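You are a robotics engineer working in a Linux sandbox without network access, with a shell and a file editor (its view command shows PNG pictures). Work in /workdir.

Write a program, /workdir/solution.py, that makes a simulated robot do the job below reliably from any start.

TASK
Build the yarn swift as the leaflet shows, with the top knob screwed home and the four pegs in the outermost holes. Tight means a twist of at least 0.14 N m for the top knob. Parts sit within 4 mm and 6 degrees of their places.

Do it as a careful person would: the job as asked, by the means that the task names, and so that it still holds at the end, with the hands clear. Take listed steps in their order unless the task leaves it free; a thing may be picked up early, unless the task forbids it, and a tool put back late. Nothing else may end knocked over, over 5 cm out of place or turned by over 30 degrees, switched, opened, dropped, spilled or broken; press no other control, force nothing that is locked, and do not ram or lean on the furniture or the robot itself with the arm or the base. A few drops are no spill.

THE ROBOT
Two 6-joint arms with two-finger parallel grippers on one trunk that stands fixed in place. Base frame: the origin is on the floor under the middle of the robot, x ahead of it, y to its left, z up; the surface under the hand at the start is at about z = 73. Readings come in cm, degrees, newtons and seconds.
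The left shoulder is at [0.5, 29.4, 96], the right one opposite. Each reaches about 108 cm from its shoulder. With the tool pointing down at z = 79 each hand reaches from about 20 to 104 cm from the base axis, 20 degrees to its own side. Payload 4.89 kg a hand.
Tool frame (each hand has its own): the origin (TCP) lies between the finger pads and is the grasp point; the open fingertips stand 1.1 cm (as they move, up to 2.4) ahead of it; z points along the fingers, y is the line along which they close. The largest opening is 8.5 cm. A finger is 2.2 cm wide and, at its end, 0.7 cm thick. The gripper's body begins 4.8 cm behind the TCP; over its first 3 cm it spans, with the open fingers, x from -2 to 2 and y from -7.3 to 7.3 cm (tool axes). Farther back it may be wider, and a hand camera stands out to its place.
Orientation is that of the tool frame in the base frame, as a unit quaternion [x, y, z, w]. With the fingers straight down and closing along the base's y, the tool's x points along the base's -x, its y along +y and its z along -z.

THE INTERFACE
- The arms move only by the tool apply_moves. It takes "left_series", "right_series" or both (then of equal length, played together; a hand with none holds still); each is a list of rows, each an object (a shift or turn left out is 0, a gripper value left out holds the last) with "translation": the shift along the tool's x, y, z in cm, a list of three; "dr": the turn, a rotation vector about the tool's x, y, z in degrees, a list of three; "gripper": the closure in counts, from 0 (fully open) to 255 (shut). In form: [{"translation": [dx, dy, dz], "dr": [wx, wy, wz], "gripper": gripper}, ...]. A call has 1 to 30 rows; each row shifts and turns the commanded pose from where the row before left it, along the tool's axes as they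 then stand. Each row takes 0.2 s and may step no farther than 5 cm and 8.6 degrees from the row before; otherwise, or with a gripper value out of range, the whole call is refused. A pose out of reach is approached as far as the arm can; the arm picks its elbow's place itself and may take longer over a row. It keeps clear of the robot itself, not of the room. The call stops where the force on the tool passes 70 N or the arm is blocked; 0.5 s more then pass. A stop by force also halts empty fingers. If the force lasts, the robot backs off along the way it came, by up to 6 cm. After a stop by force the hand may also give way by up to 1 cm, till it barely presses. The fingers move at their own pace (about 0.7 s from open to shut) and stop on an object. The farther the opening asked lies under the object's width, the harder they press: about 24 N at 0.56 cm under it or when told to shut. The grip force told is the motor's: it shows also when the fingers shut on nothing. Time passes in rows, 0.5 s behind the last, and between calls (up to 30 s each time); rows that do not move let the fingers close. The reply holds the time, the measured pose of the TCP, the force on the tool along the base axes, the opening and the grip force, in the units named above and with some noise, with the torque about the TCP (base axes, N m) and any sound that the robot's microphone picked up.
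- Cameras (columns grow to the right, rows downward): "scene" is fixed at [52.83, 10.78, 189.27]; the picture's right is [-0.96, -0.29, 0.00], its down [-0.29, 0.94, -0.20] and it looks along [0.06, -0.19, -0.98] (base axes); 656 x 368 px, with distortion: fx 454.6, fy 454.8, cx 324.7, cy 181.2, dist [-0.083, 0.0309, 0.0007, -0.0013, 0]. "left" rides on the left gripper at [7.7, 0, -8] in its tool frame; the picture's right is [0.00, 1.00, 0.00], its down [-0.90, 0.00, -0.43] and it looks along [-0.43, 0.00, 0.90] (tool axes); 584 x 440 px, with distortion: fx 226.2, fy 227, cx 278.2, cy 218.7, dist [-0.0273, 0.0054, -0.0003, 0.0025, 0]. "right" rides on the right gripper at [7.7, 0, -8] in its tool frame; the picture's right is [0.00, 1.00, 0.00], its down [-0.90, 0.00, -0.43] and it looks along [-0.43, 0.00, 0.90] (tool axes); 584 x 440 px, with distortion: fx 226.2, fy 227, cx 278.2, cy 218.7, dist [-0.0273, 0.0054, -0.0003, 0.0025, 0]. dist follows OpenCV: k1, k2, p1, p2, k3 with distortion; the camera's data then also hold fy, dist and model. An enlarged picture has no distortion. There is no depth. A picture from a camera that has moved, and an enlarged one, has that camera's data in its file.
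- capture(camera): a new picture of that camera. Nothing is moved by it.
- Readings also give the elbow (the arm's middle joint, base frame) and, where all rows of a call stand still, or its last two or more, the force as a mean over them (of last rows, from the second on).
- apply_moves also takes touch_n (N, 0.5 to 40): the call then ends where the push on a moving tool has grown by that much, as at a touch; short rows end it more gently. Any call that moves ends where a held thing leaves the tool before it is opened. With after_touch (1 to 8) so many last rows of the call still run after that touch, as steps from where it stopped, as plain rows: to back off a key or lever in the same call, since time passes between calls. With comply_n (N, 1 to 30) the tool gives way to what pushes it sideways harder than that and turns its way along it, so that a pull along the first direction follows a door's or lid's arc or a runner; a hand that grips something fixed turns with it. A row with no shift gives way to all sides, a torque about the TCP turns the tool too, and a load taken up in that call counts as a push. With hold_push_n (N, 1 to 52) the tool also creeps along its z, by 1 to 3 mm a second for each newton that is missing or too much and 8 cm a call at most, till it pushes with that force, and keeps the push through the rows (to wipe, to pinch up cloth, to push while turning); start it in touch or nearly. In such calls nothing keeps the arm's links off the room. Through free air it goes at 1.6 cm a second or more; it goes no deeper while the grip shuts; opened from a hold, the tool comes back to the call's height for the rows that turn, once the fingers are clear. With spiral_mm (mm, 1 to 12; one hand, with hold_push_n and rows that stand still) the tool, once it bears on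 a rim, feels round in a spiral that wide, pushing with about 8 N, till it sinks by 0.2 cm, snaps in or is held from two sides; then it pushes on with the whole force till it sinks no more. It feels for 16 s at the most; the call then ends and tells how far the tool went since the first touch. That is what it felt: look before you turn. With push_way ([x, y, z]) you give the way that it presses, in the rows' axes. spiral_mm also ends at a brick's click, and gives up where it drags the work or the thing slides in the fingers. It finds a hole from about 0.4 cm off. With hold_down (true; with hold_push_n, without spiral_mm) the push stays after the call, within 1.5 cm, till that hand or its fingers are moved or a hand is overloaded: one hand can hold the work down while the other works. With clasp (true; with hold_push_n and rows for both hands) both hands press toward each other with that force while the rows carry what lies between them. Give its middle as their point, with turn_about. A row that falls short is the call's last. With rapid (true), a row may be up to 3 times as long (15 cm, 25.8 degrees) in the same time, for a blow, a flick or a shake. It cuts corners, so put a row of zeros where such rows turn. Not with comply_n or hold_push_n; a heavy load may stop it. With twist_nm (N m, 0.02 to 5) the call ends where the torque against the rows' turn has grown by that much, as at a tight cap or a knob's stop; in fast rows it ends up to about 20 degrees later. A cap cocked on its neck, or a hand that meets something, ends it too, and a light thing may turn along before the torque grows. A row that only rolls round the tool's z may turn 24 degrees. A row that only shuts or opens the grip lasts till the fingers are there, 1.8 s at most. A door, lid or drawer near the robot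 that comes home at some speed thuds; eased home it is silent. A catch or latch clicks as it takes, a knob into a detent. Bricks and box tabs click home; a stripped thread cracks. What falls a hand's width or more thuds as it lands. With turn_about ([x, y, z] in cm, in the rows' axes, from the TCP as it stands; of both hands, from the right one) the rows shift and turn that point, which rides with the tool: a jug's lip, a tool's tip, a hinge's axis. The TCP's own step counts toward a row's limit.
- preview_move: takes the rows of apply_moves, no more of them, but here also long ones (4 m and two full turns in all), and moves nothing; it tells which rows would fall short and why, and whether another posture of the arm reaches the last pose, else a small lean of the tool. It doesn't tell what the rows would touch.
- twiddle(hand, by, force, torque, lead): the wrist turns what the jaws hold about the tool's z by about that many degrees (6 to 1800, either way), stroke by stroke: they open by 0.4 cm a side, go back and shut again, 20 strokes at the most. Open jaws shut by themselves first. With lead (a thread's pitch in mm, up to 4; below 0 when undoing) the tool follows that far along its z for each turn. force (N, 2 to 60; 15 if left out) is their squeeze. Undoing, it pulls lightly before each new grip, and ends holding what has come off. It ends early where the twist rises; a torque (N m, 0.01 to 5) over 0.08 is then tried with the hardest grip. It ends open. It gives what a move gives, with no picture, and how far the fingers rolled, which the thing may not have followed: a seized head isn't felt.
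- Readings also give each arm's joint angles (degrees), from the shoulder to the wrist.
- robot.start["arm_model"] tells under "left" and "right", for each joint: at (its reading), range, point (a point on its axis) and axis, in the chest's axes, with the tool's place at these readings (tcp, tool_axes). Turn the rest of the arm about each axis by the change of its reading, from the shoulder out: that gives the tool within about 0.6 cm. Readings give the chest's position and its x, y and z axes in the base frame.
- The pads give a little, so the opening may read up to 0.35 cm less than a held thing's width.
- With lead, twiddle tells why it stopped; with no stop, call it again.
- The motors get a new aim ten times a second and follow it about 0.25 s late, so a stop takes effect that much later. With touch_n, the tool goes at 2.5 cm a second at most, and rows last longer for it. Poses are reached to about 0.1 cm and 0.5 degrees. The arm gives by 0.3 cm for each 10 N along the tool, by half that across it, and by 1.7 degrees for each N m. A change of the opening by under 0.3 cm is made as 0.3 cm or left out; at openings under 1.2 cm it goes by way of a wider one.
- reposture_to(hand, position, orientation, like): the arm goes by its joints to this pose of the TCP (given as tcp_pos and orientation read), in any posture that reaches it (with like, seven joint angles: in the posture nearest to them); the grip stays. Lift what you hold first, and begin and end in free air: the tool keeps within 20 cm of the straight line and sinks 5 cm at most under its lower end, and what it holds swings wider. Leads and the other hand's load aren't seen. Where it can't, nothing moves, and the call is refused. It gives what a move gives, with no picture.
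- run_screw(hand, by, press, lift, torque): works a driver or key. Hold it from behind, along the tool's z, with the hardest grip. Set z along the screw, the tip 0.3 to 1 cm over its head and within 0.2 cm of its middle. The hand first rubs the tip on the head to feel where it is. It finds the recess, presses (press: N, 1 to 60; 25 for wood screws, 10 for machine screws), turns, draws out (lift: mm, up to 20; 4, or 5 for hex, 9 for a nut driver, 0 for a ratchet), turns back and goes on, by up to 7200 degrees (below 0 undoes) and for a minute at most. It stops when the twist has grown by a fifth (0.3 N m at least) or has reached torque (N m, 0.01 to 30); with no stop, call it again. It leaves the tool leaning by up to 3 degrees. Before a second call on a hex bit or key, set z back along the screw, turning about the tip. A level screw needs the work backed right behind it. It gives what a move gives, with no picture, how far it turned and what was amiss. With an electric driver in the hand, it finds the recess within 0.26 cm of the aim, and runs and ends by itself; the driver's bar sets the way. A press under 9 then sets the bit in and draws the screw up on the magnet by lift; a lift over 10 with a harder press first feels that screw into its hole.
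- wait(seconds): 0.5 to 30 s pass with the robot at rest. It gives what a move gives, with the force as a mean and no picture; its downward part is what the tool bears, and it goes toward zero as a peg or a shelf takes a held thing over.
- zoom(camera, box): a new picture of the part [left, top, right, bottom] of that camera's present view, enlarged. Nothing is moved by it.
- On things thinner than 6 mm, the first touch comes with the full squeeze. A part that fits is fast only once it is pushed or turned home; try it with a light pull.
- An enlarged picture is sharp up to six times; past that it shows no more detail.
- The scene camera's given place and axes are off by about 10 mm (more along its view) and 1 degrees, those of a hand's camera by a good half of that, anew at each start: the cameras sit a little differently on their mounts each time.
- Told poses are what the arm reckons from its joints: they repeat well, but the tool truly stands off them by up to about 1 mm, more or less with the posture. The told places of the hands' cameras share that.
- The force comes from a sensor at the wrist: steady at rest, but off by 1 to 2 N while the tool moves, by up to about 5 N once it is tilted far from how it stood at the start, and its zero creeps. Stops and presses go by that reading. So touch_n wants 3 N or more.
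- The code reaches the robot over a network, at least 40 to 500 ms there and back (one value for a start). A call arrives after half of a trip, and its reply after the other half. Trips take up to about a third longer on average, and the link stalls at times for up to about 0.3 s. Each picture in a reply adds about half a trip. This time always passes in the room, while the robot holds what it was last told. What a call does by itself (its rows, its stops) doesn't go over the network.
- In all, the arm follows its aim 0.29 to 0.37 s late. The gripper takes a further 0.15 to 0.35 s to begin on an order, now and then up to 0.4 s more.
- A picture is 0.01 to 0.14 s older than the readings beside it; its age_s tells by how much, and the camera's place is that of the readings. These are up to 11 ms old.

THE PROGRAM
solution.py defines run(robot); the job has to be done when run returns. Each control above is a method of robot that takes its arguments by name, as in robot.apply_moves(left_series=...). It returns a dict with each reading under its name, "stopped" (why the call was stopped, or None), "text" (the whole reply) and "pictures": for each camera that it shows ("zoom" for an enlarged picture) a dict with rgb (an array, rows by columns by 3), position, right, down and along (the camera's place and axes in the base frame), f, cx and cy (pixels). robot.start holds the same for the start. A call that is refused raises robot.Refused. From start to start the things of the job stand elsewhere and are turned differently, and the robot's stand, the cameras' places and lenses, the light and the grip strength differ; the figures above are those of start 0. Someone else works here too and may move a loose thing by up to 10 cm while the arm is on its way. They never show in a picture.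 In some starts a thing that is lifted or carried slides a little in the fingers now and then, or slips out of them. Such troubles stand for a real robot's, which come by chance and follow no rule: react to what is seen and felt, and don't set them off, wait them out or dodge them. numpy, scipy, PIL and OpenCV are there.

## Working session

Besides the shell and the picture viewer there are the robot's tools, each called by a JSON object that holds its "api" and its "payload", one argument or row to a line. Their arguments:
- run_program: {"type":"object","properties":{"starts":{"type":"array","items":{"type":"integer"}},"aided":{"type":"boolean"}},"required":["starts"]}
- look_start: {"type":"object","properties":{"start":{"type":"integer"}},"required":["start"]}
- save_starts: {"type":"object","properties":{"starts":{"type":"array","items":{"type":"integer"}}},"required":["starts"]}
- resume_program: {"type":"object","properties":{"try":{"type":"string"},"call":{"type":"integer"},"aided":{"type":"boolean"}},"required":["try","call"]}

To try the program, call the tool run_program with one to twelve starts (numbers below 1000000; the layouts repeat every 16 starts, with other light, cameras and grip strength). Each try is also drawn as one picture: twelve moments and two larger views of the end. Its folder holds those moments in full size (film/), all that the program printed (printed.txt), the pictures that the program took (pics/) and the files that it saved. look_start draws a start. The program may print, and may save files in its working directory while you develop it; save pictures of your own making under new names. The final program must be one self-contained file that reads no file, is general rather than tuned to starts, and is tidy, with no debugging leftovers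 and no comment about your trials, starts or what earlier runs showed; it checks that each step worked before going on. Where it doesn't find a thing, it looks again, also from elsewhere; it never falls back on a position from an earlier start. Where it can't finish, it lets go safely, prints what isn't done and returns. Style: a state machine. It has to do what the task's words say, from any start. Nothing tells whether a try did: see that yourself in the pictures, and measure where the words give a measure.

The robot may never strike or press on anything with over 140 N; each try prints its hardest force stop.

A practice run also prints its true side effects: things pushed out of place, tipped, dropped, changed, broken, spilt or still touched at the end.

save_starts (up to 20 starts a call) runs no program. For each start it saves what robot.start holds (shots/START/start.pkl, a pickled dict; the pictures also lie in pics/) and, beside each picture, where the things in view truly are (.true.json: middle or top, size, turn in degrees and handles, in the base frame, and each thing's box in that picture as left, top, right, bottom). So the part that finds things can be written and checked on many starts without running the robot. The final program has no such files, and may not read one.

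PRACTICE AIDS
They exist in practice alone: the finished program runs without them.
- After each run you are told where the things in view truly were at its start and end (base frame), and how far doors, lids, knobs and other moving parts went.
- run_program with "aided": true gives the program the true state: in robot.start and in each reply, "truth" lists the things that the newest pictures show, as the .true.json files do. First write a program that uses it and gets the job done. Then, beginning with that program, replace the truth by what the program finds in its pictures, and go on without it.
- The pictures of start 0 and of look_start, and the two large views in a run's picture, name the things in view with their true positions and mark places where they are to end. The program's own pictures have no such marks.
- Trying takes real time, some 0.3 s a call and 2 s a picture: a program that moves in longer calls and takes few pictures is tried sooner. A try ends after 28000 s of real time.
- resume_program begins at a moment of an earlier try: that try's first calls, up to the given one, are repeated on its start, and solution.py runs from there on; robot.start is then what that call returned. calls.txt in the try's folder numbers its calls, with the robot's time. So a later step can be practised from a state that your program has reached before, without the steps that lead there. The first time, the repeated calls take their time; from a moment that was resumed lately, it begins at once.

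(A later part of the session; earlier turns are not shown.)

```bash
cd /workdir; cat src/e_plan.py
```

```text
# ---------------------------------------------------------------- the parts and the room

AIR = TABLE + 14.5
HANDS_APART = 14.0
CELLS = lattice(np.arange(0, 170), np.arange(-110, 160), [TABLE]).reshape(170, 270, 3)


@dataclass(eq=False)
class Part:
    """A part of the kit. It first meets its base entry cm above its seat there.

    misses are the directions along which the fingers have failed to close on it.
    """
    name: str
    shape: Shape
    base: "Part" = None
    seat: np.ndarray = None
    entry: float = 0.0
    pose: np.ndarray = None
    last_pose: np.ndarray = None
    placed: bool = False
    fast: bool = False
    misses: list = field(default_factory=list)

    @property
    def middle(self):
        return apply(self.pose, self.shape.height / 2 * UP)

    @property
    def lies_flat(self):
        return self.shape is WASHER and self.middle[2] < TABLE + 1.5

    def lose(self):
        if self.pose is not None:
            self.last_pose = self.pose
        self.shape, self.pose, self.placed = self.shape.upright, None, False

    def goal(self):
        """Its upright pose below the point where it enters the base as that stands now."""
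        return levelled(self.base.pose @ self.seat @ shift(z=self.entry)) @ shift(z=-self.entry)

    def level_goal(self):
        """Its pose when the base, which may rock on the axle, lies level."""
        return levelled(self.base.pose) @ self.seat

    def offset(self):
        """Its pose relative to its seat."""
        return inv(spun_like(self.shape, self.base.pose @ self.seat, self.pose)) @ self.pose

    def seated(self):
        """Whether it sits in its place or, if it is the knob or a peg, has been started there."""
        if self.base is None or self.shape.quarters:
            return False
        raised, askew = {KNOB: (0.8, 8), PEG: (TENON, 15)}.get(self.shape, (0.25, 8))
        offset = self.offset()
        return (norm(offset[:2, 3]) < 0.3 and abs(offset[2, 3]) < raised
                and lean(offset) < askew and abs(heading(offset)) < 6)


def kit():
    """The parts in the order of the leaflet; the pegs of one arm follow each other."""
    foot = Part("foot", FOOT)

    def on_axle(name, shape, height, yaw=0):
        return Part(name, shape, foot, level(height * UP, yaw), AXLE_TOP - height)

    lower = on_axle("lower arm", LOWER_ARM, 4.6, 45)
    upper = Part("upper arm", UPPER_ARM, lower, turn("z", 90), lower.entry)
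    pegs = [Part(f"peg in the {arm.name}", PEG, arm, shift(x, 0, arm.shape.height - TENON), TENON)
            for arm in (lower, upper) for x in (PEG_CIRCLE, -PEG_CIRCLE)]
    return [foot, on_axle("cross foot", CROSS, 0, 90), on_axle("spacer", SPACER, 2.0),
            on_axle("washer", WASHER, 4.2), lower, upper, on_axle("knob", KNOB, 6.4), *pegs]


def grounded(foot):
    """A pose of the foot, stood on the table on its pads."""
    return level((*foot[:2, 3], TABLE + 0.2), heading(foot))


def spins(shape):
    """The turns about its axis that leave a shape as it was."""
    return turn("z", np.arange(0, 360, 180 if isinstance(shape, Bar) else 15))


def spokes(poses, radii, yaw):
    """For each pose, points at the radii along four spokes that begin at yaw."""
    return apply(poses, np.vstack(apply(turn("z", yaw + np.arange(0, 360, 90)), np.outer(radii, (1, 0, 0)))))


def spun_like(shape, pose, other):
    """A pose, spun as far as its shape allows to match another."""
    angle = heading(inv(pose) @ other @ turn("z", 90)) - 90
    return pose @ turn("z", 180 * round(angle / 180) if isinstance(shape, Bar) else angle)


def squared(shape, hold):
    """A hold as the flat pads leave it: the part in their middle, with its y along theirs."""
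    y = np.array([0.0, np.sign(hold[1, 1]) if isinstance(shape, Bar) else -1.0, 0.0])
    z = unit(hold[:3, 2] * [1, 0, 1])
    waist = apply(hold, shape.waist * UP) * [1, 0, 1]
    return frame(waist, np.column_stack([np.cross(y, z), y, z])) @ shift(z=-shape.waist)


def slant(tools):
    return 180 - lean(tools)


def grasps(shape, pose, offsets):
    """Tool poses that take a part, each with its pitch to the part and a cost for a poor hold.

    A bar is taken at one of the offsets from its middle, best with that under the camera.
    """
    if isinstance(shape, Bar):
        x, z, yaw, pitch = lattice(np.outer(offsets, (-1, 1)).ravel(), [shape.waist],
                                   (0, 180), np.arange(-40, 41, 10)).T
        costs = 0.5 * ((x < 0) != (yaw == 0)) + 0.5 * (np.abs(x) - min(offsets))
    else:
        pose = spun_like(shape, pose, level((0, 0, 0), bearing(pose[:3, 2]) if lean(pose) > 5 else 0))
        x, z, yaw, pitch = lattice([0], shape.waists, np.arange(0, 360, 15), np.arange(-140, 141, 10)).T
        costs = 3.0 * (shape is PEG) * (pitch > 10)
        costs += np.where(z == shape.waist, 0, np.where(np.abs(pitch) < 40, np.inf, 0.7))
    tip = fingertip(shape.width)
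    contacts = pose @ tool_pose(np.column_stack([x, 0 * x, z]), yaw, pitch)
    tools = contacts @ shift(z=shape.depth - tip)
    floor = lowest(shape, pose) + 0.2
    if shape is WASHER:
        floor -= 0.75 if floor > TABLE + 1.5 else 0.3
    tools[:, 2, 3] += np.maximum(floor - lowest(gripper(shape.width)[0], tools), 0)
    x, y, z = (inv(tools) @ contacts)[:, :3, 3].T
    fine = (np.abs(x) < 0.9) & (np.abs(y) < 0.3) & (z < tip - 0.25) & (slant(tools) < 56) & (costs < np.inf)
    return tools[fine], pitch[fine], (costs + (pitch / 50) ** 2)[fine]


def cheapest(bounds, cost):
    """The index and value of the least cost(index), which is never under bounds[index]."""
    best, least = None, np.inf
    for index in np.argsort(bounds):
        if bounds[index] >= least:
            break
        value = cost(index)
        if value < least:
            best, least = index, value
    return best, least


@dataclass
class Grasp:
    """A way to take a part, planned for the pose that it had then; without a hand, there is none."""
    part: Part
    hand: Hand = None
    tool: np.ndarray = None
    opening: float = 0.0
    cost: float = np.inf
    pose: np.ndarray = None

    def aim(self):
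        """The tool's pose for the part as it lies now."""
        shape = self.part.shape
        tool = spun_like(shape, self.part.pose, self.pose) @ inv(self.pose) @ self.tool
        return tool if isinstance(shape, Bar) else frame(tool[:3, 3], self.tool[:3, :3])


class Room:
    """What stands where, and the ways that the hands can take between it."""

    def __init__(self, robot):
        self.link = Link(robot)
        self.hands = [Hand(self.link, side) for side in ("left", "right")]
        self.parts = kit()
        self.foot, self.arm = self.parts[0], self.parts[4]
        self.fixtures = []
        self.table = self.area = self.bare = None

    def other(self, hand):
        return self.hands[hand is self.hands[0]]

    def nearest_hand(self, point):
        return min(self.hands, key=lambda hand: hand.span(point))

    def things(self, *without):
        return self.fixtures + [(part.shape, part.pose) for part in self.parts
                                if part.pose is not None and part not in without
                                and not (part.placed and self.foot.pose is None)]

    def missing(self, shape=None):
        return [part for part in self.parts if part.pose is None and shape in (None, part.shape)]

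    def loose(self):
        return [part for part in self.parts[1:] if part.pose is not None and not part.placed]

    def riders(self, part):
        """The placed parts that go along with the foot or, turning on the axle, with an arm."""
        if part is self.foot:
            return [each for each in self.parts[1:] if each.placed]
        if part.placed and part.shape in ARMS:
            return [each for each in self.parts
                    if each.placed and each is not part and each.shape in (*ARMS, PEG)]
        return []

    def put(self, part, pose):
        """Notes where a part is, and with it its riders."""
        before = part.last_pose if part.pose is None else part.pose
        if self.riders(part):
            pose = spun_like(part.shape, pose, before)
            change = levelled(pose) @ inv(levelled(before))
            change[2, 3] = 0
            for rider in self.riders(part):
                rider.pose = change @ rider.pose
        part.pose = pose

    def clearance(self, points, *without):
        """How far points are from the known things; below zero inside one."""
        return np.min([shape.distance(apply(inv(pose), points))
                       for shape, pose in self.things(*without)], 0)

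    def vacant(self, shape, poses, *without):
        """In which poses a thing would not be in the place of a known one."""
        return (self.clearance(apply(poses, shape.probes), *without) > 0).mean(-1) > 0.7

    def drift(self):
        """How far the arms are turned on the axle from where the leaflet shows them."""
        return wrap(heading(self.arm.pose) - heading(self.arm.level_goal()), 180)

    def about_axle(self, angle):
        centre = frame(self.foot.pose[:3, 3])
        return centre @ turn("z", angle) @ inv(centre)

    def swings(self):
        """Some angles by which the arms can be turned without meeting anything; the first is none."""
        yield 0
        things = self.things(self.foot, *self.riders(self.foot))
        for angle in (-self.drift(), 45, -45, 25, -25) if self.arm.placed else ():
            sweep = self.about_axle(np.linspace(0, angle, 12))
            if abs(angle) > 10 and all(separation(part.shape, sweep @ part.pose, things).min() > 0.5
                                       for part in (self.arm, *self.riders(self.arm))):
                yield angle

    @contextmanager
    def supposing(self, swing):
        """Reckons for the while with the arms so turned, and afterwards with all as it was."""
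        poses = [part.pose for part in self.parts]
        if swing:
            self.put(self.arm, self.about_axle(swing) @ self.arm.pose)
        yield
        for part, pose in zip(self.parts, poses):
            part.pose = pose

    def slack(self, hand, tools, opening, things, other_tool):
        """For each pose, the room to spare around the gripper and the arm."""
        fingers, body = gripper(opening)
        balls = hand.posture(tools).balls
        others = self.other(hand).posture(other_tool[None]).balls[0]
        between = norm(balls[:, :, None] - others, axis=-1) - BALL_RADII[:, None] - BALL_RADII
        links = [(shape.distance(apply(inv(pose), balls[:, 4:])) - shape.berth).min(1) - 7
                 for shape, pose in things]
        return np.min([separation(fingers, tools, things) - 0.1, separation(body, tools, things) - 0.2,
                       lowest(body, tools) - TABLE - 1.7, balls[:, 4:, 2].min(1) - TABLE - 10,
                       between.min((1, 2)) - 1.5, *links], 0)

    def strain(self, hand, tools):
        """How awkward each pose is for the arm; endless where it can't be taken."""
        posture = hand.posture(tools)
        cost = ((slant(tools) / 30) ** 2 + (np.maximum(48 - posture.bend, 0) / 15) ** 2
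                + (np.maximum(np.abs(posture.roll) - 130, 0) / 30) ** 2)
        return np.where(posture.possible(6) & (slant(tools) < 72), cost, np.inf)

    def crowding(self, hand, tool, opening, things, other_tool=None, margin=3):
        """A cost for too little room at a pose and on the way down to it."""
        tools = above(tool, (0, 1.5, 3.5, 6, 9))
        other_tool = self.other(hand).rest if other_tool is None else other_tool
        slack = self.slack(hand, tools, opening, things, other_tool).min()
        fine = slack > 0.05 * (margin - 3) and hand.posture(tools).possible(margin).all()
        return 2 * max(1.5 - slack, 0) ** 2 if fine else np.inf

    def placing(self, hand, part, hold, goals):
        """The best tool pose that sets a part so held at one of the goals, and its cost.

        Before the part is in the hand, a margin allows for its sitting a little otherwise.
        """
        tools, things = goals @ inv(hold), self.things(part)
        opening, margin = part.shape.width + FINGER_PLAY, 0 if hand.part else 9
        strains = self.strain(hand, tools)
        if hand.part:
            strains += np.abs(wrap(heading(tools) - heading(hand.pose))) / 600
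        else:
            strains[slant(tools) > 62] = np.inf
        index, cost = cheapest(strains, lambda k: strains[k] + self.crowding(
            hand, shift(z=0.7) @ tools[k], opening, things, margin=margin))
        return None if index is None else tools[index], cost

    def grasp(self, part, goals=None, hands=None, square=False, offsets=(4.4, 6.5, 9.0),
              other_tool=None, also=()):
        """The best way to take a part and, if there are goals, to bring it to one of them.

        With square, the tool has to point along the part's axis.
        """
        shape, things, best = part.shape, self.things(part) + list(also), Grasp(part)
        if shape is WASHER and not part.lies_flat:
            things = [thing for thing in things if thing[0] is not STAND]
        tools, pitches, costs = grasps(shape, part.pose, offsets)
        if len(tools) == 0:
            return best
        costs += 2 * sum((tools[:, :3, 1] @ way) ** 10 for way in part.misses)
        holds = np.array([squared(shape, hold) for hold in inv(tools) @ part.pose])
        for hand, (play, surcharge) in product(hands or self.hands, ((1.6, 0.0), (0.9, 0.6), (0.5, 3.0))):
            opening = round(shape.width + play, 1)
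            own = costs + surcharge + self.strain(hand, tools) + np.where(square & (pitches != 0), np.inf, 0)
            own += np.abs(hand.posture(tools).roll) / 600
            bounds = own.copy()
            if goals is not None:
                ends = (goals @ inv(holds)[:, None]).reshape(-1, 4, 4)
                bounds += self.strain(hand, ends).reshape(len(tools), -1).min(1)

            def cost(k):
                if separation(gripper(opening)[1], tools[k:k + 1], [(shape, part.pose)])[0] < 0.3:
                    return np.inf
                total = own[k] + self.crowding(hand, tools[k], opening, things, other_tool)
                if goals is not None and total < np.inf:
                    total += self.placing(hand, part, holds[k], goals)[1]
                return total

            index, total = cheapest(np.where(bounds < best.cost, bounds, np.inf), cost)
            if total < best.cost:
                best = Grasp(part, hand, tools[index], opening, total, part.pose)
        return best

    def carrying_grasp(self, part):
        """The best way to take a part and bring it to its place, or a rolled bar to the other hand."""
        if part.shape.quarters:
            return self.grasp(part, offsets=(HANDS_APART / 2, 9.0))
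        return self.grasp(part, part.goal() @ spins(part.shape), square=part.shape is KNOB)

    def shifting_grasp(self, part):
        """The best way to take a part and put it down elsewhere, upright if that can be done."""
        found = (self.grasp(part, places) for places in self.resting_places(part))
        return next((grasp for grasp in found if grasp.hand), Grasp(part))

    def meeting(self, giver):
        """How a rolled bar is passed to the other hand, which takes it a quarter turn nearer upright.

        Returns the giver's tool pose, the bar's form after the turn, and the taker's hold on that.
        """
        part, taker, things = giver.part, self.other(giver), self.things(giver.part)
        spots = CELLS[::8, ::8][self.inside(self.table, CELLS[::8, ::8]) > 8] + 21 * UP
        places, yaws = lattice(np.arange(len(spots)), np.arange(0, 360, 30)).T
        x = inv(giver.hold)[0, 3]
        x -= HANDS_APART * np.sign(x)
        plans = {}
        for way in {1: [-1], 2: [-1, 1], 3: [1]}[part.shape.quarters]:
            form = rolled(part.shape.upright, (part.shape.quarters + way) % 4)
            hold = inv(tool_pose((x, 0, form.waist), 180 * (x > 0))
                       @ shift(z=form.depth - fingertip(form.width)))
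            bars = level(spots[places.astype(int)], yaws) @ turn("x", 45 * way)
            gives, takes = bars @ inv(giver.hold), bars @ part.shape.roll @ inv(hold @ form.roll)
            own = self.strain(giver, gives) + self.strain(taker, takes)
            own += norm(bars[:, :3, 3] - part.middle, axis=1) / 30
            own[separation(part.shape, bars, things) < 4] = np.inf
            index, cost = cheapest(own, lambda k: (
                own[k] + self.crowding(giver, gives[k], giver.opening, things, takes[k], 9)
                + self.crowding(taker, takes[k], form.width + 2, things, gives[k], 9)))
            if index is not None:
                plans[cost] = gives[index], form, hold
        if not plans:
            raise Setback(f"there is no room to turn the {part.name} over")
        return plans[min(plans)]

    def allot_pegs(self):
        """Shares the loose pegs out among the free holes so that one hand reaches both with ease."""
        pegs = [part for part in self.loose() if part.shape is PEG]

        def stretch(peg, pose):
            ends = np.array([peg.level_goal()[:3, 3], pose[:3, 3]])
            return max(min(hand.span(ends).max() for hand in self.hands) - 75, 0) ** 2

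        poses = min(permutations([peg.pose for peg in pegs]),
                    key=lambda order: sum(map(stretch, pegs, order)))
        for peg, pose in zip(pegs, poses):
            peg.pose = pose

    def route(self, hand, target, detours=(0, 15, 30)):
        """The lowest clear way to a pose: up, across and down; None if there is none.

        Where the straight way across is barred, it is bent toward the arm's base by a detour.
        """
        start, part, things = hand.pose, hand.part, self.things(hand.part)
        step, other_tool = 2.5 if part else 4.0, self.other(hand).pose
        floor = TABLE + 4.5 if part and not self.missing(PEG) else AIR - 0.3
        best, most = None, -0.2
        if self.slack(hand, target[None], hand.opening, things, other_tool)[0] < most:
            return None
        for detour, height in product(detours, np.arange(min(start[2, 3], target[2, 3]), 122, 2.5)):
            up, over = (shift(z=max(height - pose[2, 3], 0)) @ pose for pose in (start, target))
            across = np.array([up, *hand.path(up, over, step, detour)])
            path = np.vstack([hand.path(start, up, step), across[1:], hand.path(over, target, step)])
            solids = [(shape, across) for shape in gripper(hand.opening)]
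            solids += [(part.shape, across @ hand.hold)] if part else []
            possible = hand.posture(path).possible(0)
            if (min(lowest(*solid).min() for solid in solids) > floor
                    and possible[np.argmax(possible):].all()
                    and (not part or separation(*solids[-1], things).min() > 2.0)):
                slack = self.slack(hand, across, hand.opening, things, other_tool).min()
                if slack > most:
                    best, most = path, slack
                if most > 1.5:
                    break
        return best

    def go(self, hand, target):
        path = self.route(hand, target)
        if path is None:
            raise Setback(f"the {hand.side} hand has no clear way")
        hand.follow(path)
        if gap(hand.pose, target) > 1.5:
            raise Setback(f"the {hand.side} hand fell short")

    def park(self, hand):
        if not hand.parked:
            self.go(hand, hand.rest)

    def make_way(self, hand):
        """Parks the other hand unless it is holding something."""
        if not self.other(hand).part:
            self.park(self.other(hand))

    def inside(self, area, points):
        """How far points lie inside an area of the table, which is given as a mask over CELLS."""
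        depth = cv2.distanceTransform(area.astype(np.uint8), cv2.DIST_L2, 5)
        depth -= cv2.distanceTransform((~area).astype(np.uint8), cv2.DIST_L2, 5)
        index = np.clip(np.rint(points - CELLS[0, 0])[..., :2], 0, np.array(area.shape) - 1).astype(int)
        return depth[index[..., 0], index[..., 1]]

    def room_faults(self, feet):
        """For each pose of the foot, by how many cm in all the finished swift would lack room."""
        def lacking(needed, values):
            return np.maximum(needed - values.min(1), 0)

        faults = 2 * lacking(3.5, self.inside(self.bare, spokes(feet, np.arange(2, 12, 3), 0)))
        faults += 0.3 * lacking(1.5, self.inside(self.table, spokes(feet, [PEG_CIRCLE], 45)))
        arms = spokes(feet, np.arange(8, 22, 3), 45)[..., :2]
        later = [(part.shape, part.pose) for part in self.loose() if part.shape in (UPPER_ARM, KNOB, PEG)]
        for shape, pose in later + self.fixtures[:1]:
            outline = KDTree(apply(pose, shape.hull)[:, :2])
            faults += lacking(5 if shape is UPPER_ARM else 8, outline.query(arms)[0])
        return faults

    def reach_faults(self, feet):
        """For each pose of the foot, by how many cm in all the hands would fall short of the work."""
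        def beyond(limit, spans):
            return np.maximum(spans - limit, 0)

        holes = np.array([hand.span(spokes(feet, [PEG_CIRCLE], 45)) for hand in self.hands])
        holes = np.maximum(holes, 121 - holes)  # nearer than 27 is as bad as farther than 94
        axle = np.array([hand.span(feet[:, :3, 3]) for hand in self.hands])
        pairs = np.maximum(holes[0], np.roll(holes[1], 2, axis=1))
        faults = beyond(94, np.minimum(pairs[:, :2], pairs[:, 2:])).sum(1)
        for part in self.loose():
            limit = 96 if isinstance(part.shape, Bar) or part.shape is PEG else 85
            fetch = np.array([[hand.span(part.middle)] for hand in self.hands])
            bring = holes.max(2) if part.shape is PEG else axle
            faults += (0.5 * beyond(limit, bring) + beyond(limit + 5, fetch)).min(0)
        return faults

    def best_site(self):
        """The foot's pose if the swift can be built there, else a better one close by."""
        now = levelled(self.foot.pose)
        moves = lattice(*[np.arange(-22, 23, 2)] * 2, np.arange(-25, 26, 5))
        feet = level(now[:3, 3] + moves * [1, 1, 0], heading(now) + moves[:, 2])
        effort = norm(moves * [1, 1, 0.3], axis=1)
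        faults = self.room_faults(feet) + self.reach_faults(feet)
        return feet[np.argmin(faults + 1.0 * (effort > 0) + 0.1 * effort)]

    def resting_places(self, part):
        """Sets of poses in which a part can be put down: upright ones, then ones on its side."""
        shape, yaws = part.shape, turn("z", np.arange(0, 360, 30))
        sets = [] if shape is PEG else [yaws]
        sides = [lying(shape)] if shape in (SPACER, KNOB, PEG) else []
        if shape is KNOB:
            sides.append(tipped(KNOB, 95, KNOB.radius))
        sets += [np.vstack(yaws[:, None] @ side @ turn("z", (0, 180))) for side in sides]
        return list(filter(len, (self.free_places(part, ways) for ways in sets)))

    def free_places(self, part, ways):
        """Poses in these stances on the bare table, the nearest to both arms first."""
        spots = CELLS[::4, ::4][self.bare[::4, ::4]]
        spots = spots[self.inside(self.bare, spots) > 4]
        spans = np.max([hand.span(spots) for hand in self.hands], 0)
        places = np.empty((0, 4, 4))
        for spot in spots[np.argsort(spans + 0.3 * norm(spots - part.middle, axis=1))]:
            poses = frame(spot) @ ways
            poses = poses[self.inside(self.bare, apply(poses, part.shape.hull)).min(1) > 3]
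            places = np.vstack([places, poses[separation(part.shape, poses, self.things(part)) > 4.9]])
            if len(places) > 5 * len(ways):
                break
        return places

    def setting_down(self, hand):
        """A tool pose that puts the held part down, if possible where it can be taken to its place."""
        part = hand.part

        def handy(pose):
            with self.supposing(0):
                part.pose = pose
                return part.base is None or self.carrying_grasp(part).hand

        sets = self.resting_places(part)
        best = [pose for places in sets[:1] for pose in islice(filter(handy, places), 12)]
        collars = [pose @ spin for shape, pose in self.fixtures for spin in spins(PEG)
                   if shape is COLLAR and part.shape is PEG]
        for goals in filter(len, (best, *sets, collars)):
            tool, _ = self.placing(hand, part, squared(part.shape, hand.hold), np.array(goals))
            if tool is not None:
                return tool
        raise Setback(f"the {part.name} can't be put down as it is held")
```

```bash
cd /workdir; cat src/g_build.py
```

```text
# ---------------------------------------------------------------- the job

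class State(Enum):
    SURVEY = "survey"
    CHOOSE = "choose"
    SEARCH = "search"
    SITE = "site"
    PICK = "pick"
    SET_ASIDE = "set_aside"
    TURN_OVER = "turn_over"
    SWING = "swing"
    PLACE = "place"
    CHECK = "check"
    TIGHTEN = "tighten"
    PRESS = "press"
    RECOVER = "recover"
    FINISH = "finish"
    DONE = "done"


class Builder:
    """The state machine; each state is the method of its name and returns the next state."""

    PATIENCE = 16
    KNOB_TORQUE, THREAD_PITCH_MM = 0.2, 1.0
    HARDEST_PUSH = 40.0
    NUDGES = (0.0, 0.3, -0.25, 0.15, 0.55, -0.5)

    def __init__(self, robot):
        self.bench = Bench(robot)
        self.foot = self.bench.foot
        self.part, self.hand = self.foot, None
        self.setbacks = Counter()
        self.stumbles = 0
        self.push, self.angle, self.chosen_site = 18.0, 0.0, None

    def run(self):
        state = State.SURVEY
        while state is not State.DONE:
            try:
                state = getattr(self, state.value)()
            except Setback as setback:
                print(f"Setback in {state.value}: {setback}.")
                self.setbacks[self.part] += 1
                self.stumbles += 1
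                state = State.RECOVER
            if state is not State.DONE and self.setbacks[self.part] >= self.PATIENCE:
                state = State.FINISH

    def survey(self):
        bench = self.bench
        bench.take_overview()
        for hand in bench.hands:
            hand.rise(max(hand.rest[2, 3] - hand.pose[2, 3], 0))
            hand.move(hand.rest, 4.0)
        bench.take_overview()
        bench.map_room()
        for hand in bench.hands:
            if not hand.calibrated:
                bench.calibrate(hand)
        bench.search()
        bench.map_stand()
        return State.CHOOSE

    def choose(self):
        """Goes on with the first step of the leaflet that isn't done."""
        for part in self.bench.parts:
            self.part = part
            if part.pose is None:
                return State.SEARCH
            if not part.placed:
                return State.SITE if part is self.foot else State.PLACE if part is self.held() else State.PICK
            if part.shape is KNOB and not part.fast:
                return State.TIGHTEN
            if part.shape is PEG and not part.fast and all(peg.placed for peg in self.pair()):
                return self.once_square(12, State.PRESS)
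        return self.once_square(3, State.FINISH)

    def once_square(self, tolerance, state):
        """A state, unless the arms have first to be turned back to where the leaflet shows them."""
        self.angle = -self.bench.drift()
        return State.SWING if abs(self.angle) > tolerance else state

    def held(self):
        return self.hand and self.hand.part

    def pair(self):
        return [part for part in self.bench.parts if part.shape is PEG and part.base is self.part.base]

    def search(self):
        """Looks for a missing part; one that was lost over its place is first sought there."""
        bench, part = self.bench, self.part
        if part.base and part.last_pose is not None and norm((part.last_pose - part.goal())[:2, 3]) < 4:
            with suppress(Setback):
                bench.inspect(bench.nearest_hand(part.last_pose[:3, 3]), part)
        bench.search()
        if part.pose is None:
            self.setbacks[part] += self.PATIENCE // 4
            raise Setback(f"the {part.name} was not found")
        if part is self.foot and self.chosen_site is not None:
            part.placed = gap(part.pose, self.chosen_site) < 3
        elif self.foot.placed and part.seated():
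            self.hand = bench.nearest_hand(part.middle)
            return State.CHECK
        return State.CHOOSE

    def site(self):
        """Leaves the foot where it is if the swift has room there, else shifts it."""
        bench, foot = self.bench, self.foot
        hand = self.hand if self.held() else bench.nearest_hand(foot.middle)
        bench.map_bare_table(hand)
        views = bench.look_at(hand, FOOT, foot.pose)
        bench.refit(foot, views)
        site = bench.best_site()
        if gap(site, foot.pose) > 1 or abs(wrap(heading(site) - heading(foot.pose))) > 2:
            if self.held():
                return State.SET_ASIDE
            grasp = bench.grasp(foot, site[None], [hand])
            if grasp.hand:
                self.hand = hand
                bench.take(grasp, views)
                start, end = hand.pose, site @ inv(hand.hold)
                hand.rise(0.3)
                hand.play(hand.rows(hand.path(hand.pose, shift(z=0.3) @ end, 0.5)), touch_n=10)
                hand.feel(frame((*hand.pose[:2, 3], start[2, 3] - 0.1), hand.pose[:3, :3]), 0.2)
                foot.pose = levelled(foot.pose)
                hand.let_go()
                bench.refit(foot, bench.look_at(hand, FOOT, foot.pose))
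        foot.placed, self.chosen_site = True, foot.pose
        print("The foot stands ready.")
        return State.CHOOSE

    def plan_pick(self, part):
        """A grasp that brings a part to its place or else to the table, and the state to follow.

        If the arms of the swift are in the way, that is the state that turns them.
        """
        bench = self.bench
        aims = ((bench.carrying_grasp, State.PLACE), (bench.shifting_grasp, State.SET_ASIDE))
        for (planner, state), self.angle in product(aims, bench.swings()):
            with bench.supposing(self.angle):
                grasp = planner(part)
            if grasp.hand:
                return grasp, State.SWING if self.angle else state
        return Grasp(part), None

    def pick(self):
        bench, part = self.bench, self.part
        if part.shape is PEG:
            bench.allot_pegs()
        hand = self.plan_pick(part)[0].hand or bench.nearest_hand(part.middle)
        views = bench.look_at(hand, part.shape, part.pose)
        bench.refit(part, views)
        grasp, state = self.plan_pick(part)
        if state is None:
            raise Setback(f"no hand can take the {part.name}")
        if state is State.SWING:
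            return state
        self.hand = hand = grasp.hand
        bench.take(grasp, views)
        if part.shape is PEG and lean(part.pose) < 10 and part.pose[2, 3] < TABLE + 2:
            bench.fixtures.append((COLLAR, levelled(part.pose)))
        hand.rise(4.0, 0.7)
        bench.refit_hold(hand, bench.views_of_work(hand))
        self.stumbles = 0
        return state

    def set_aside(self):
        """Puts the held part down, to take it afresh from there."""
        bench, hand = self.bench, self.hand
        self.setbacks[hand.part] += 1
        self.stumbles = 0
        tool = bench.setting_down(hand)
        bench.go(hand, shift(z=3) @ tool)
        hand.feel(shift(z=-1) @ tool, 0.3)
        hand.let_go()
        return State.CHOOSE

    def turn_over(self):
        """Passes a bar that had rolled over to the other hand, a quarter turn nearer upright."""
        bench, giver, part = self.bench, self.hand, self.part
        taker = bench.other(giver)
        tool, form, hold = bench.meeting(giver)
        bench.park(taker)
        bench.go(giver, tool)
        bench.refit_hold(giver, bench.views_of_work(giver))
        tool = part.pose @ part.shape.roll @ inv(hold @ form.roll)
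        taker.grip(form.width + 2)
        bench.go(taker, above(tool, 5))
        taker.settle(above(tool, 3.5))
        if taker.feel(tool) or not taker.close_on(form):
            taker.move(above(tool, 5))
            raise Setback(f"the {taker.side} hand missed the {part.name}")
        giver.let_go()
        part.shape, taker.part, taker.hold, self.hand = form, part, hold, taker
        taker.track_part()
        bench.park(giver)
        bench.refit_hold(taker, bench.views_of_work(taker))
        return State.CHOOSE

    def swing(self):
        """Turns the arms on the axle by the angle that is wanted, or by a part of it."""
        bench, angle = self.bench, np.clip(self.angle, -45, 45)
        self.setbacks[self.part] += 1
        grasp = min((bench.grasp(arm, bench.about_axle([angle]) @ arm.pose, offsets=(9.0, 12.0))
                     for arm in bench.parts if arm.placed and arm.shape in ARMS),
                    key=lambda each: each.cost)
        if not grasp.hand:
            raise Setback("no hand can turn the arms")
        hand, arm = grasp.hand, grasp.part
        views = bench.look_at(hand, arm.shape, arm.pose)
        bench.refit(arm, views)
        bench.take(grasp, views)
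        with bench.supposing(0):
            hand.follow(bench.about_axle(np.linspace(0, angle, int(abs(angle) / 2) + 2)) @ hand.pose)
        bench.put(arm, hand.pose @ hand.hold)
        hand.let_go()
        views = bench.look_at(hand, arm.shape, arm.pose)
        bench.refit(self.foot, views)
        bench.refit(arm, views)
        return State.CHOOSE

    def nudge(self):
        """A change of aim for a new attempt along the line of sight, which one camera judges worst."""
        hand = self.hand
        if not self.bench.other(hand).parked:
            return frame()
        sight = unit(hand.part.pose[:3, 3] - (hand.pose @ CAMERA)[:3, 3])
        return frame(self.NUDGES[self.stumbles % len(self.NUDGES)] * sight * [1, 1, 0])

    def align(self, height, tolerance):
        """Brings the held part to hang so many cm over where it enters its base."""
        bench, hand = self.bench, self.hand
        part = hand.part
        for _ in range(4):
            views = bench.views_of_work(hand)
            bench.refit_hold(hand, views)
            bench.refit(part.base, views)
            goal = spun_like(part.shape, part.goal(), part.pose)
            goal = self.nudge() @ shift(z=part.entry + height) @ goal
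            error = inv(goal) @ part.pose
            askew = max(lean(error), abs(heading(error)))
            if norm(error[:2, 3]) < tolerance and abs(error[2, 3]) < 0.4 and askew < 12 * tolerance:
                break
            if error[2, 3] < -height:
                hand.rise(-error[2, 3])
            hand.move(goal @ inv(hand.hold), 1.0)

    def lower(self):
        """Slides the held part down the axle and tells whether it is far enough to let go."""
        hand = self.hand
        part = hand.part
        seat = part.level_goal()[2, 3]
        seated = shift(z=seat - part.pose[2, 3]) @ hand.pose
        allowed = {KNOB: 0.85, WASHER: 0.6}.get(part.shape, 0.3)
        for force in (5.0, 9.0, 14.0):
            hand.feel(shift(z=-0.05 * force) @ seated, 0.3, force)
            if part.pose[2, 3] - seat < allowed:
                return True
        return part.pose[2, 3] - seat < 0.7

    def stick(self):
        """Starts the held peg in its hole and tells whether it sticks there.

        The arm rocks down under the push; it follows the peg back up only if that is in.
        """
        bench, hand = self.bench, self.hand
        peg = hand.part
        rim = shift(z=peg.level_goal()[2, 3] + TENON - peg.pose[2, 3]) @ hand.pose
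        hand.feel(shift(z=-1.8) @ rim, 0.25, 3.5)
        for lift, leeway in ((0.25, 0.0), (0.9, 0.35)):
            hand.move(shift(z=lift) @ rim, 0.4)
            views = bench.views_of_work(hand)
            bench.refit(peg.base, views)
            bench.refit_hold(hand, views)
            tip = peg.offset()[:3, 3]
            if norm(tip[:2]) < 0.7 and tip[2] < TENON + leeway:
                break
        else:
            return False
        if leeway:
            hand.feel(shift(z=-1.8) @ rim, 0.25, 3.5)
        hand.move(shift(z=np.clip(tip[2] - TENON, -0.7, 0)) @ rim, 0.4)
        return True

    def place(self):
        """Sets the held part on its base. The other hand watches if it is awkward to see."""
        bench, hand, part = self.bench, self.hand, self.part
        if part.shape.quarters:
            return State.TURN_OVER
        tool, _ = bench.placing(hand, part, hand.hold, part.goal() @ spins(part.shape))
        if tool is None or (part.shape is KNOB and slant(tool) > 4):
            return State.SET_ASIDE
        bench.make_way(hand)
        bench.go(hand, shift(z=part.entry + 3) @ tool)
        if slant(tool) > 32 or self.stumbles or (part.shape is PEG and self.setbacks[part]):
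            with suppress(Setback):
                next(bench.tour(bench.other(hand), part.pose[:3, 3] - 1.5 * UP, 26, [50]))
        self.align(3, 0.25)
        self.align(0.7, 0.07)
        if part.shape is not PEG:
            bench.make_way(hand)
        if not (self.stick() if part.shape is PEG else self.lower()):
            hand.rise(part.goal()[2, 3] + part.entry + 3 - part.pose[2, 3], 0.7)
            raise Setback(f"the {part.name} did not go home")
        if part.shape is KNOB:
            self.twiddle(hand, 540)
            hand.rise(4.0, 1.0)
        else:
            hand.let_go()
        return State.CHECK

    def check(self):
        part = self.part
        self.bench.inspect(self.hand, part)
        if not part.seated():
            raise Setback(f"the {part.name} is not in its place")
        part.placed = True
        print(f"The {part.name} is on.")
        return State.CHOOSE

    def twiddle(self, hand, angle):
        """Screws the knob on and tells whether it has reached its torque. The hand ends open."""
        hand.part = None
        reply = self.bench.link.call("twiddle", hand=hand.side, by=angle, force=15,
                                     torque=self.KNOB_TORQUE, lead=self.THREAD_PITCH_MM)
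        return "rose to the torque" in (reply["stopped"] or "")

    def plan_tighten(self):
        """A grasp for the knob and, if the other hand has room, one that steadies a foot."""
        bench, knob, plans = self.bench, self.part, []
        for hand in bench.hands:
            grasp = bench.grasp(knob, hands=[hand], square=True)
            for bar in bench.parts[:2] if grasp.hand else ():
                plans.append((grasp, bench.grasp(bar, hands=[bench.other(hand)], offsets=(9.5, 11.0),
                                                 other_tool=grasp.tool, also=[(SWEEP, knob.pose)])))
        if not plans:
            raise Setback("no hand reaches the knob")
        return min(plans, key=lambda plan: plan[0].cost + min(plan[1].cost, 100))

    def tighten(self):
        """Screws the knob home while the other hand keeps the feet from turning along."""
        bench, knob = self.bench, self.part
        grasp, steady = self.plan_tighten()
        hand, helper = grasp.hand, steady.hand
        knob_views = bench.look_at(hand, KNOB, knob.pose)
        if helper:
            bench.take(steady, bench.look_at(helper, steady.part.shape, steady.part.pose))
        bench.take(grasp, knob_views)
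        tight = any(self.twiddle(hand, 720) for _ in range(5))
        hand.rise(4.0, 1.0)
        if helper:
            bench.park(hand)
            helper.let_go()
        bench.inspect(hand, knob)
        if knob.offset()[2, 3] > 0.25 or not tight:
            raise Setback("the knob is not home")
        knob.fast = True
        print("The knob is tight.")
        return State.CHOOSE

    def plan_press(self):
        """Grasps for the two pegs of an arm, one for each hand."""
        bench, plans = self.bench, []
        for hand, (peg, mate) in product(bench.hands, permutations(self.pair())):
            first = bench.grasp(peg, hands=[hand])
            if first.hand:
                plans.append((first, bench.grasp(mate, hands=[bench.other(hand)], other_tool=first.tool)))
        plans = [plan for plan in plans if plan[1].hand]
        if not plans:
            raise Setback("the hands can't reach both pegs")
        return min(plans, key=lambda plan: plan[0].cost + plan[1].cost)

    def move_both(self, changes):
        """Moves both hands at once and returns the mean upward force on them."""
        hands = self.bench.hands
        series = {f"{hand.side}_series": hand.rows([change @ hand.pose]) + [{}] * 3
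                  for hand, change in zip(hands, changes)}
        if self.bench.link.call("apply_moves", **series)["stopped"]:
            raise Setback("the hands were stopped at the pegs")
        return np.mean([hand.reading("contact_force")[2] for hand in hands])

    def push_home(self):
        """Pushes the two held pegs down, harder while they are short of their seats, and eases off."""
        hands, waist = self.bench.hands, PEG.waist * UP
        ways = np.array([apply(hand.part.level_goal(), waist) - apply(hand.pose @ hand.hold, waist)
                         for hand in hands])
        seats = [hand.pose[2, 3] + way[2] for hand, way in zip(hands, ways)]
        rest = self.move_both([frame()] * 2)
        for step in range(24):
            force = self.move_both(frame(ways / 5) if step < 5 else [shift(z=-0.2)] * 2) - rest
            short = max(hand.pose[2, 3] - seat for hand, seat in zip(hands, seats))
            if force > (self.push if short < 0.3 else self.HARDEST_PUSH):
                break
        for _ in range(20):
            if force > 3:
                force = self.move_both([shift(z=0.2)] * 2) - rest

    def press(self):
        """Pushes an arm's two pegs home at once, so that each holds the arm against the other."""
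        bench, plan = self.bench, self.plan_press()
        for grasp in plan:
            views = bench.look(grasp.hand, grasp.part.middle, (18, 8), 28)
            bench.refit(grasp.part.base, views)
            bench.refit(grasp.part, views)
            bench.take(grasp, views)
        self.push_home()
        for grasp in plan:
            grasp.hand.release()
        for grasp in plan:
            grasp.hand.rise(5.0, 1.0)
        for grasp in plan[::-1]:
            bench.inspect(grasp.hand, grasp.part)
        if any(peg.offset()[2, 3] > 0.3 or lean(peg.offset()) > 4.5 for peg in self.pair()):
            self.push = min(self.push + 10, self.HARDEST_PUSH)
            raise Setback("a peg is not home")
        for peg in self.pair():
            peg.fast = True
        print(f"Both pegs of the {self.part.base.name} are home.")
        return State.CHOOSE

    def recover(self):
        """Lets go of what stands on its own, lifts the hands clear, and goes on."""
        for hand in self.bench.hands:
            if hand.part and (hand.part.placed or hand.part is self.foot):
                hand.let_go()
        if not all(hand.calibrated for hand in self.bench.hands):
            return State.SURVEY
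        if self.held() and self.held().shape is not PEG and self.stumbles > 2:
            return State.SET_ASIDE
        return State.CHOOSE

    def finish(self):
        """Leaves both hands empty and clear, and tells what is done."""
        for hand in self.bench.hands:
            with suppress(Setback):
                if hand.part and not hand.part.placed:
                    self.hand = hand
                    self.set_aside()
            with suppress(Setback):
                if hand.part and not hand.part.placed:
                    hand.feel(shift(z=TABLE - lowest(hand.part.shape, hand.part.pose)) @ hand.pose)
                if hand.part:
                    hand.let_go()
                self.bench.park(hand)
        undone = [part.name for part in self.bench.parts
                  if not part.placed or (part.shape in (KNOB, PEG) and not part.fast)]
        print("Not done: " + ", ".join(undone) + "." if undone else "The yarn swift is built.")
        return State.DONE


def run(robot):
    Builder(robot).run()
```

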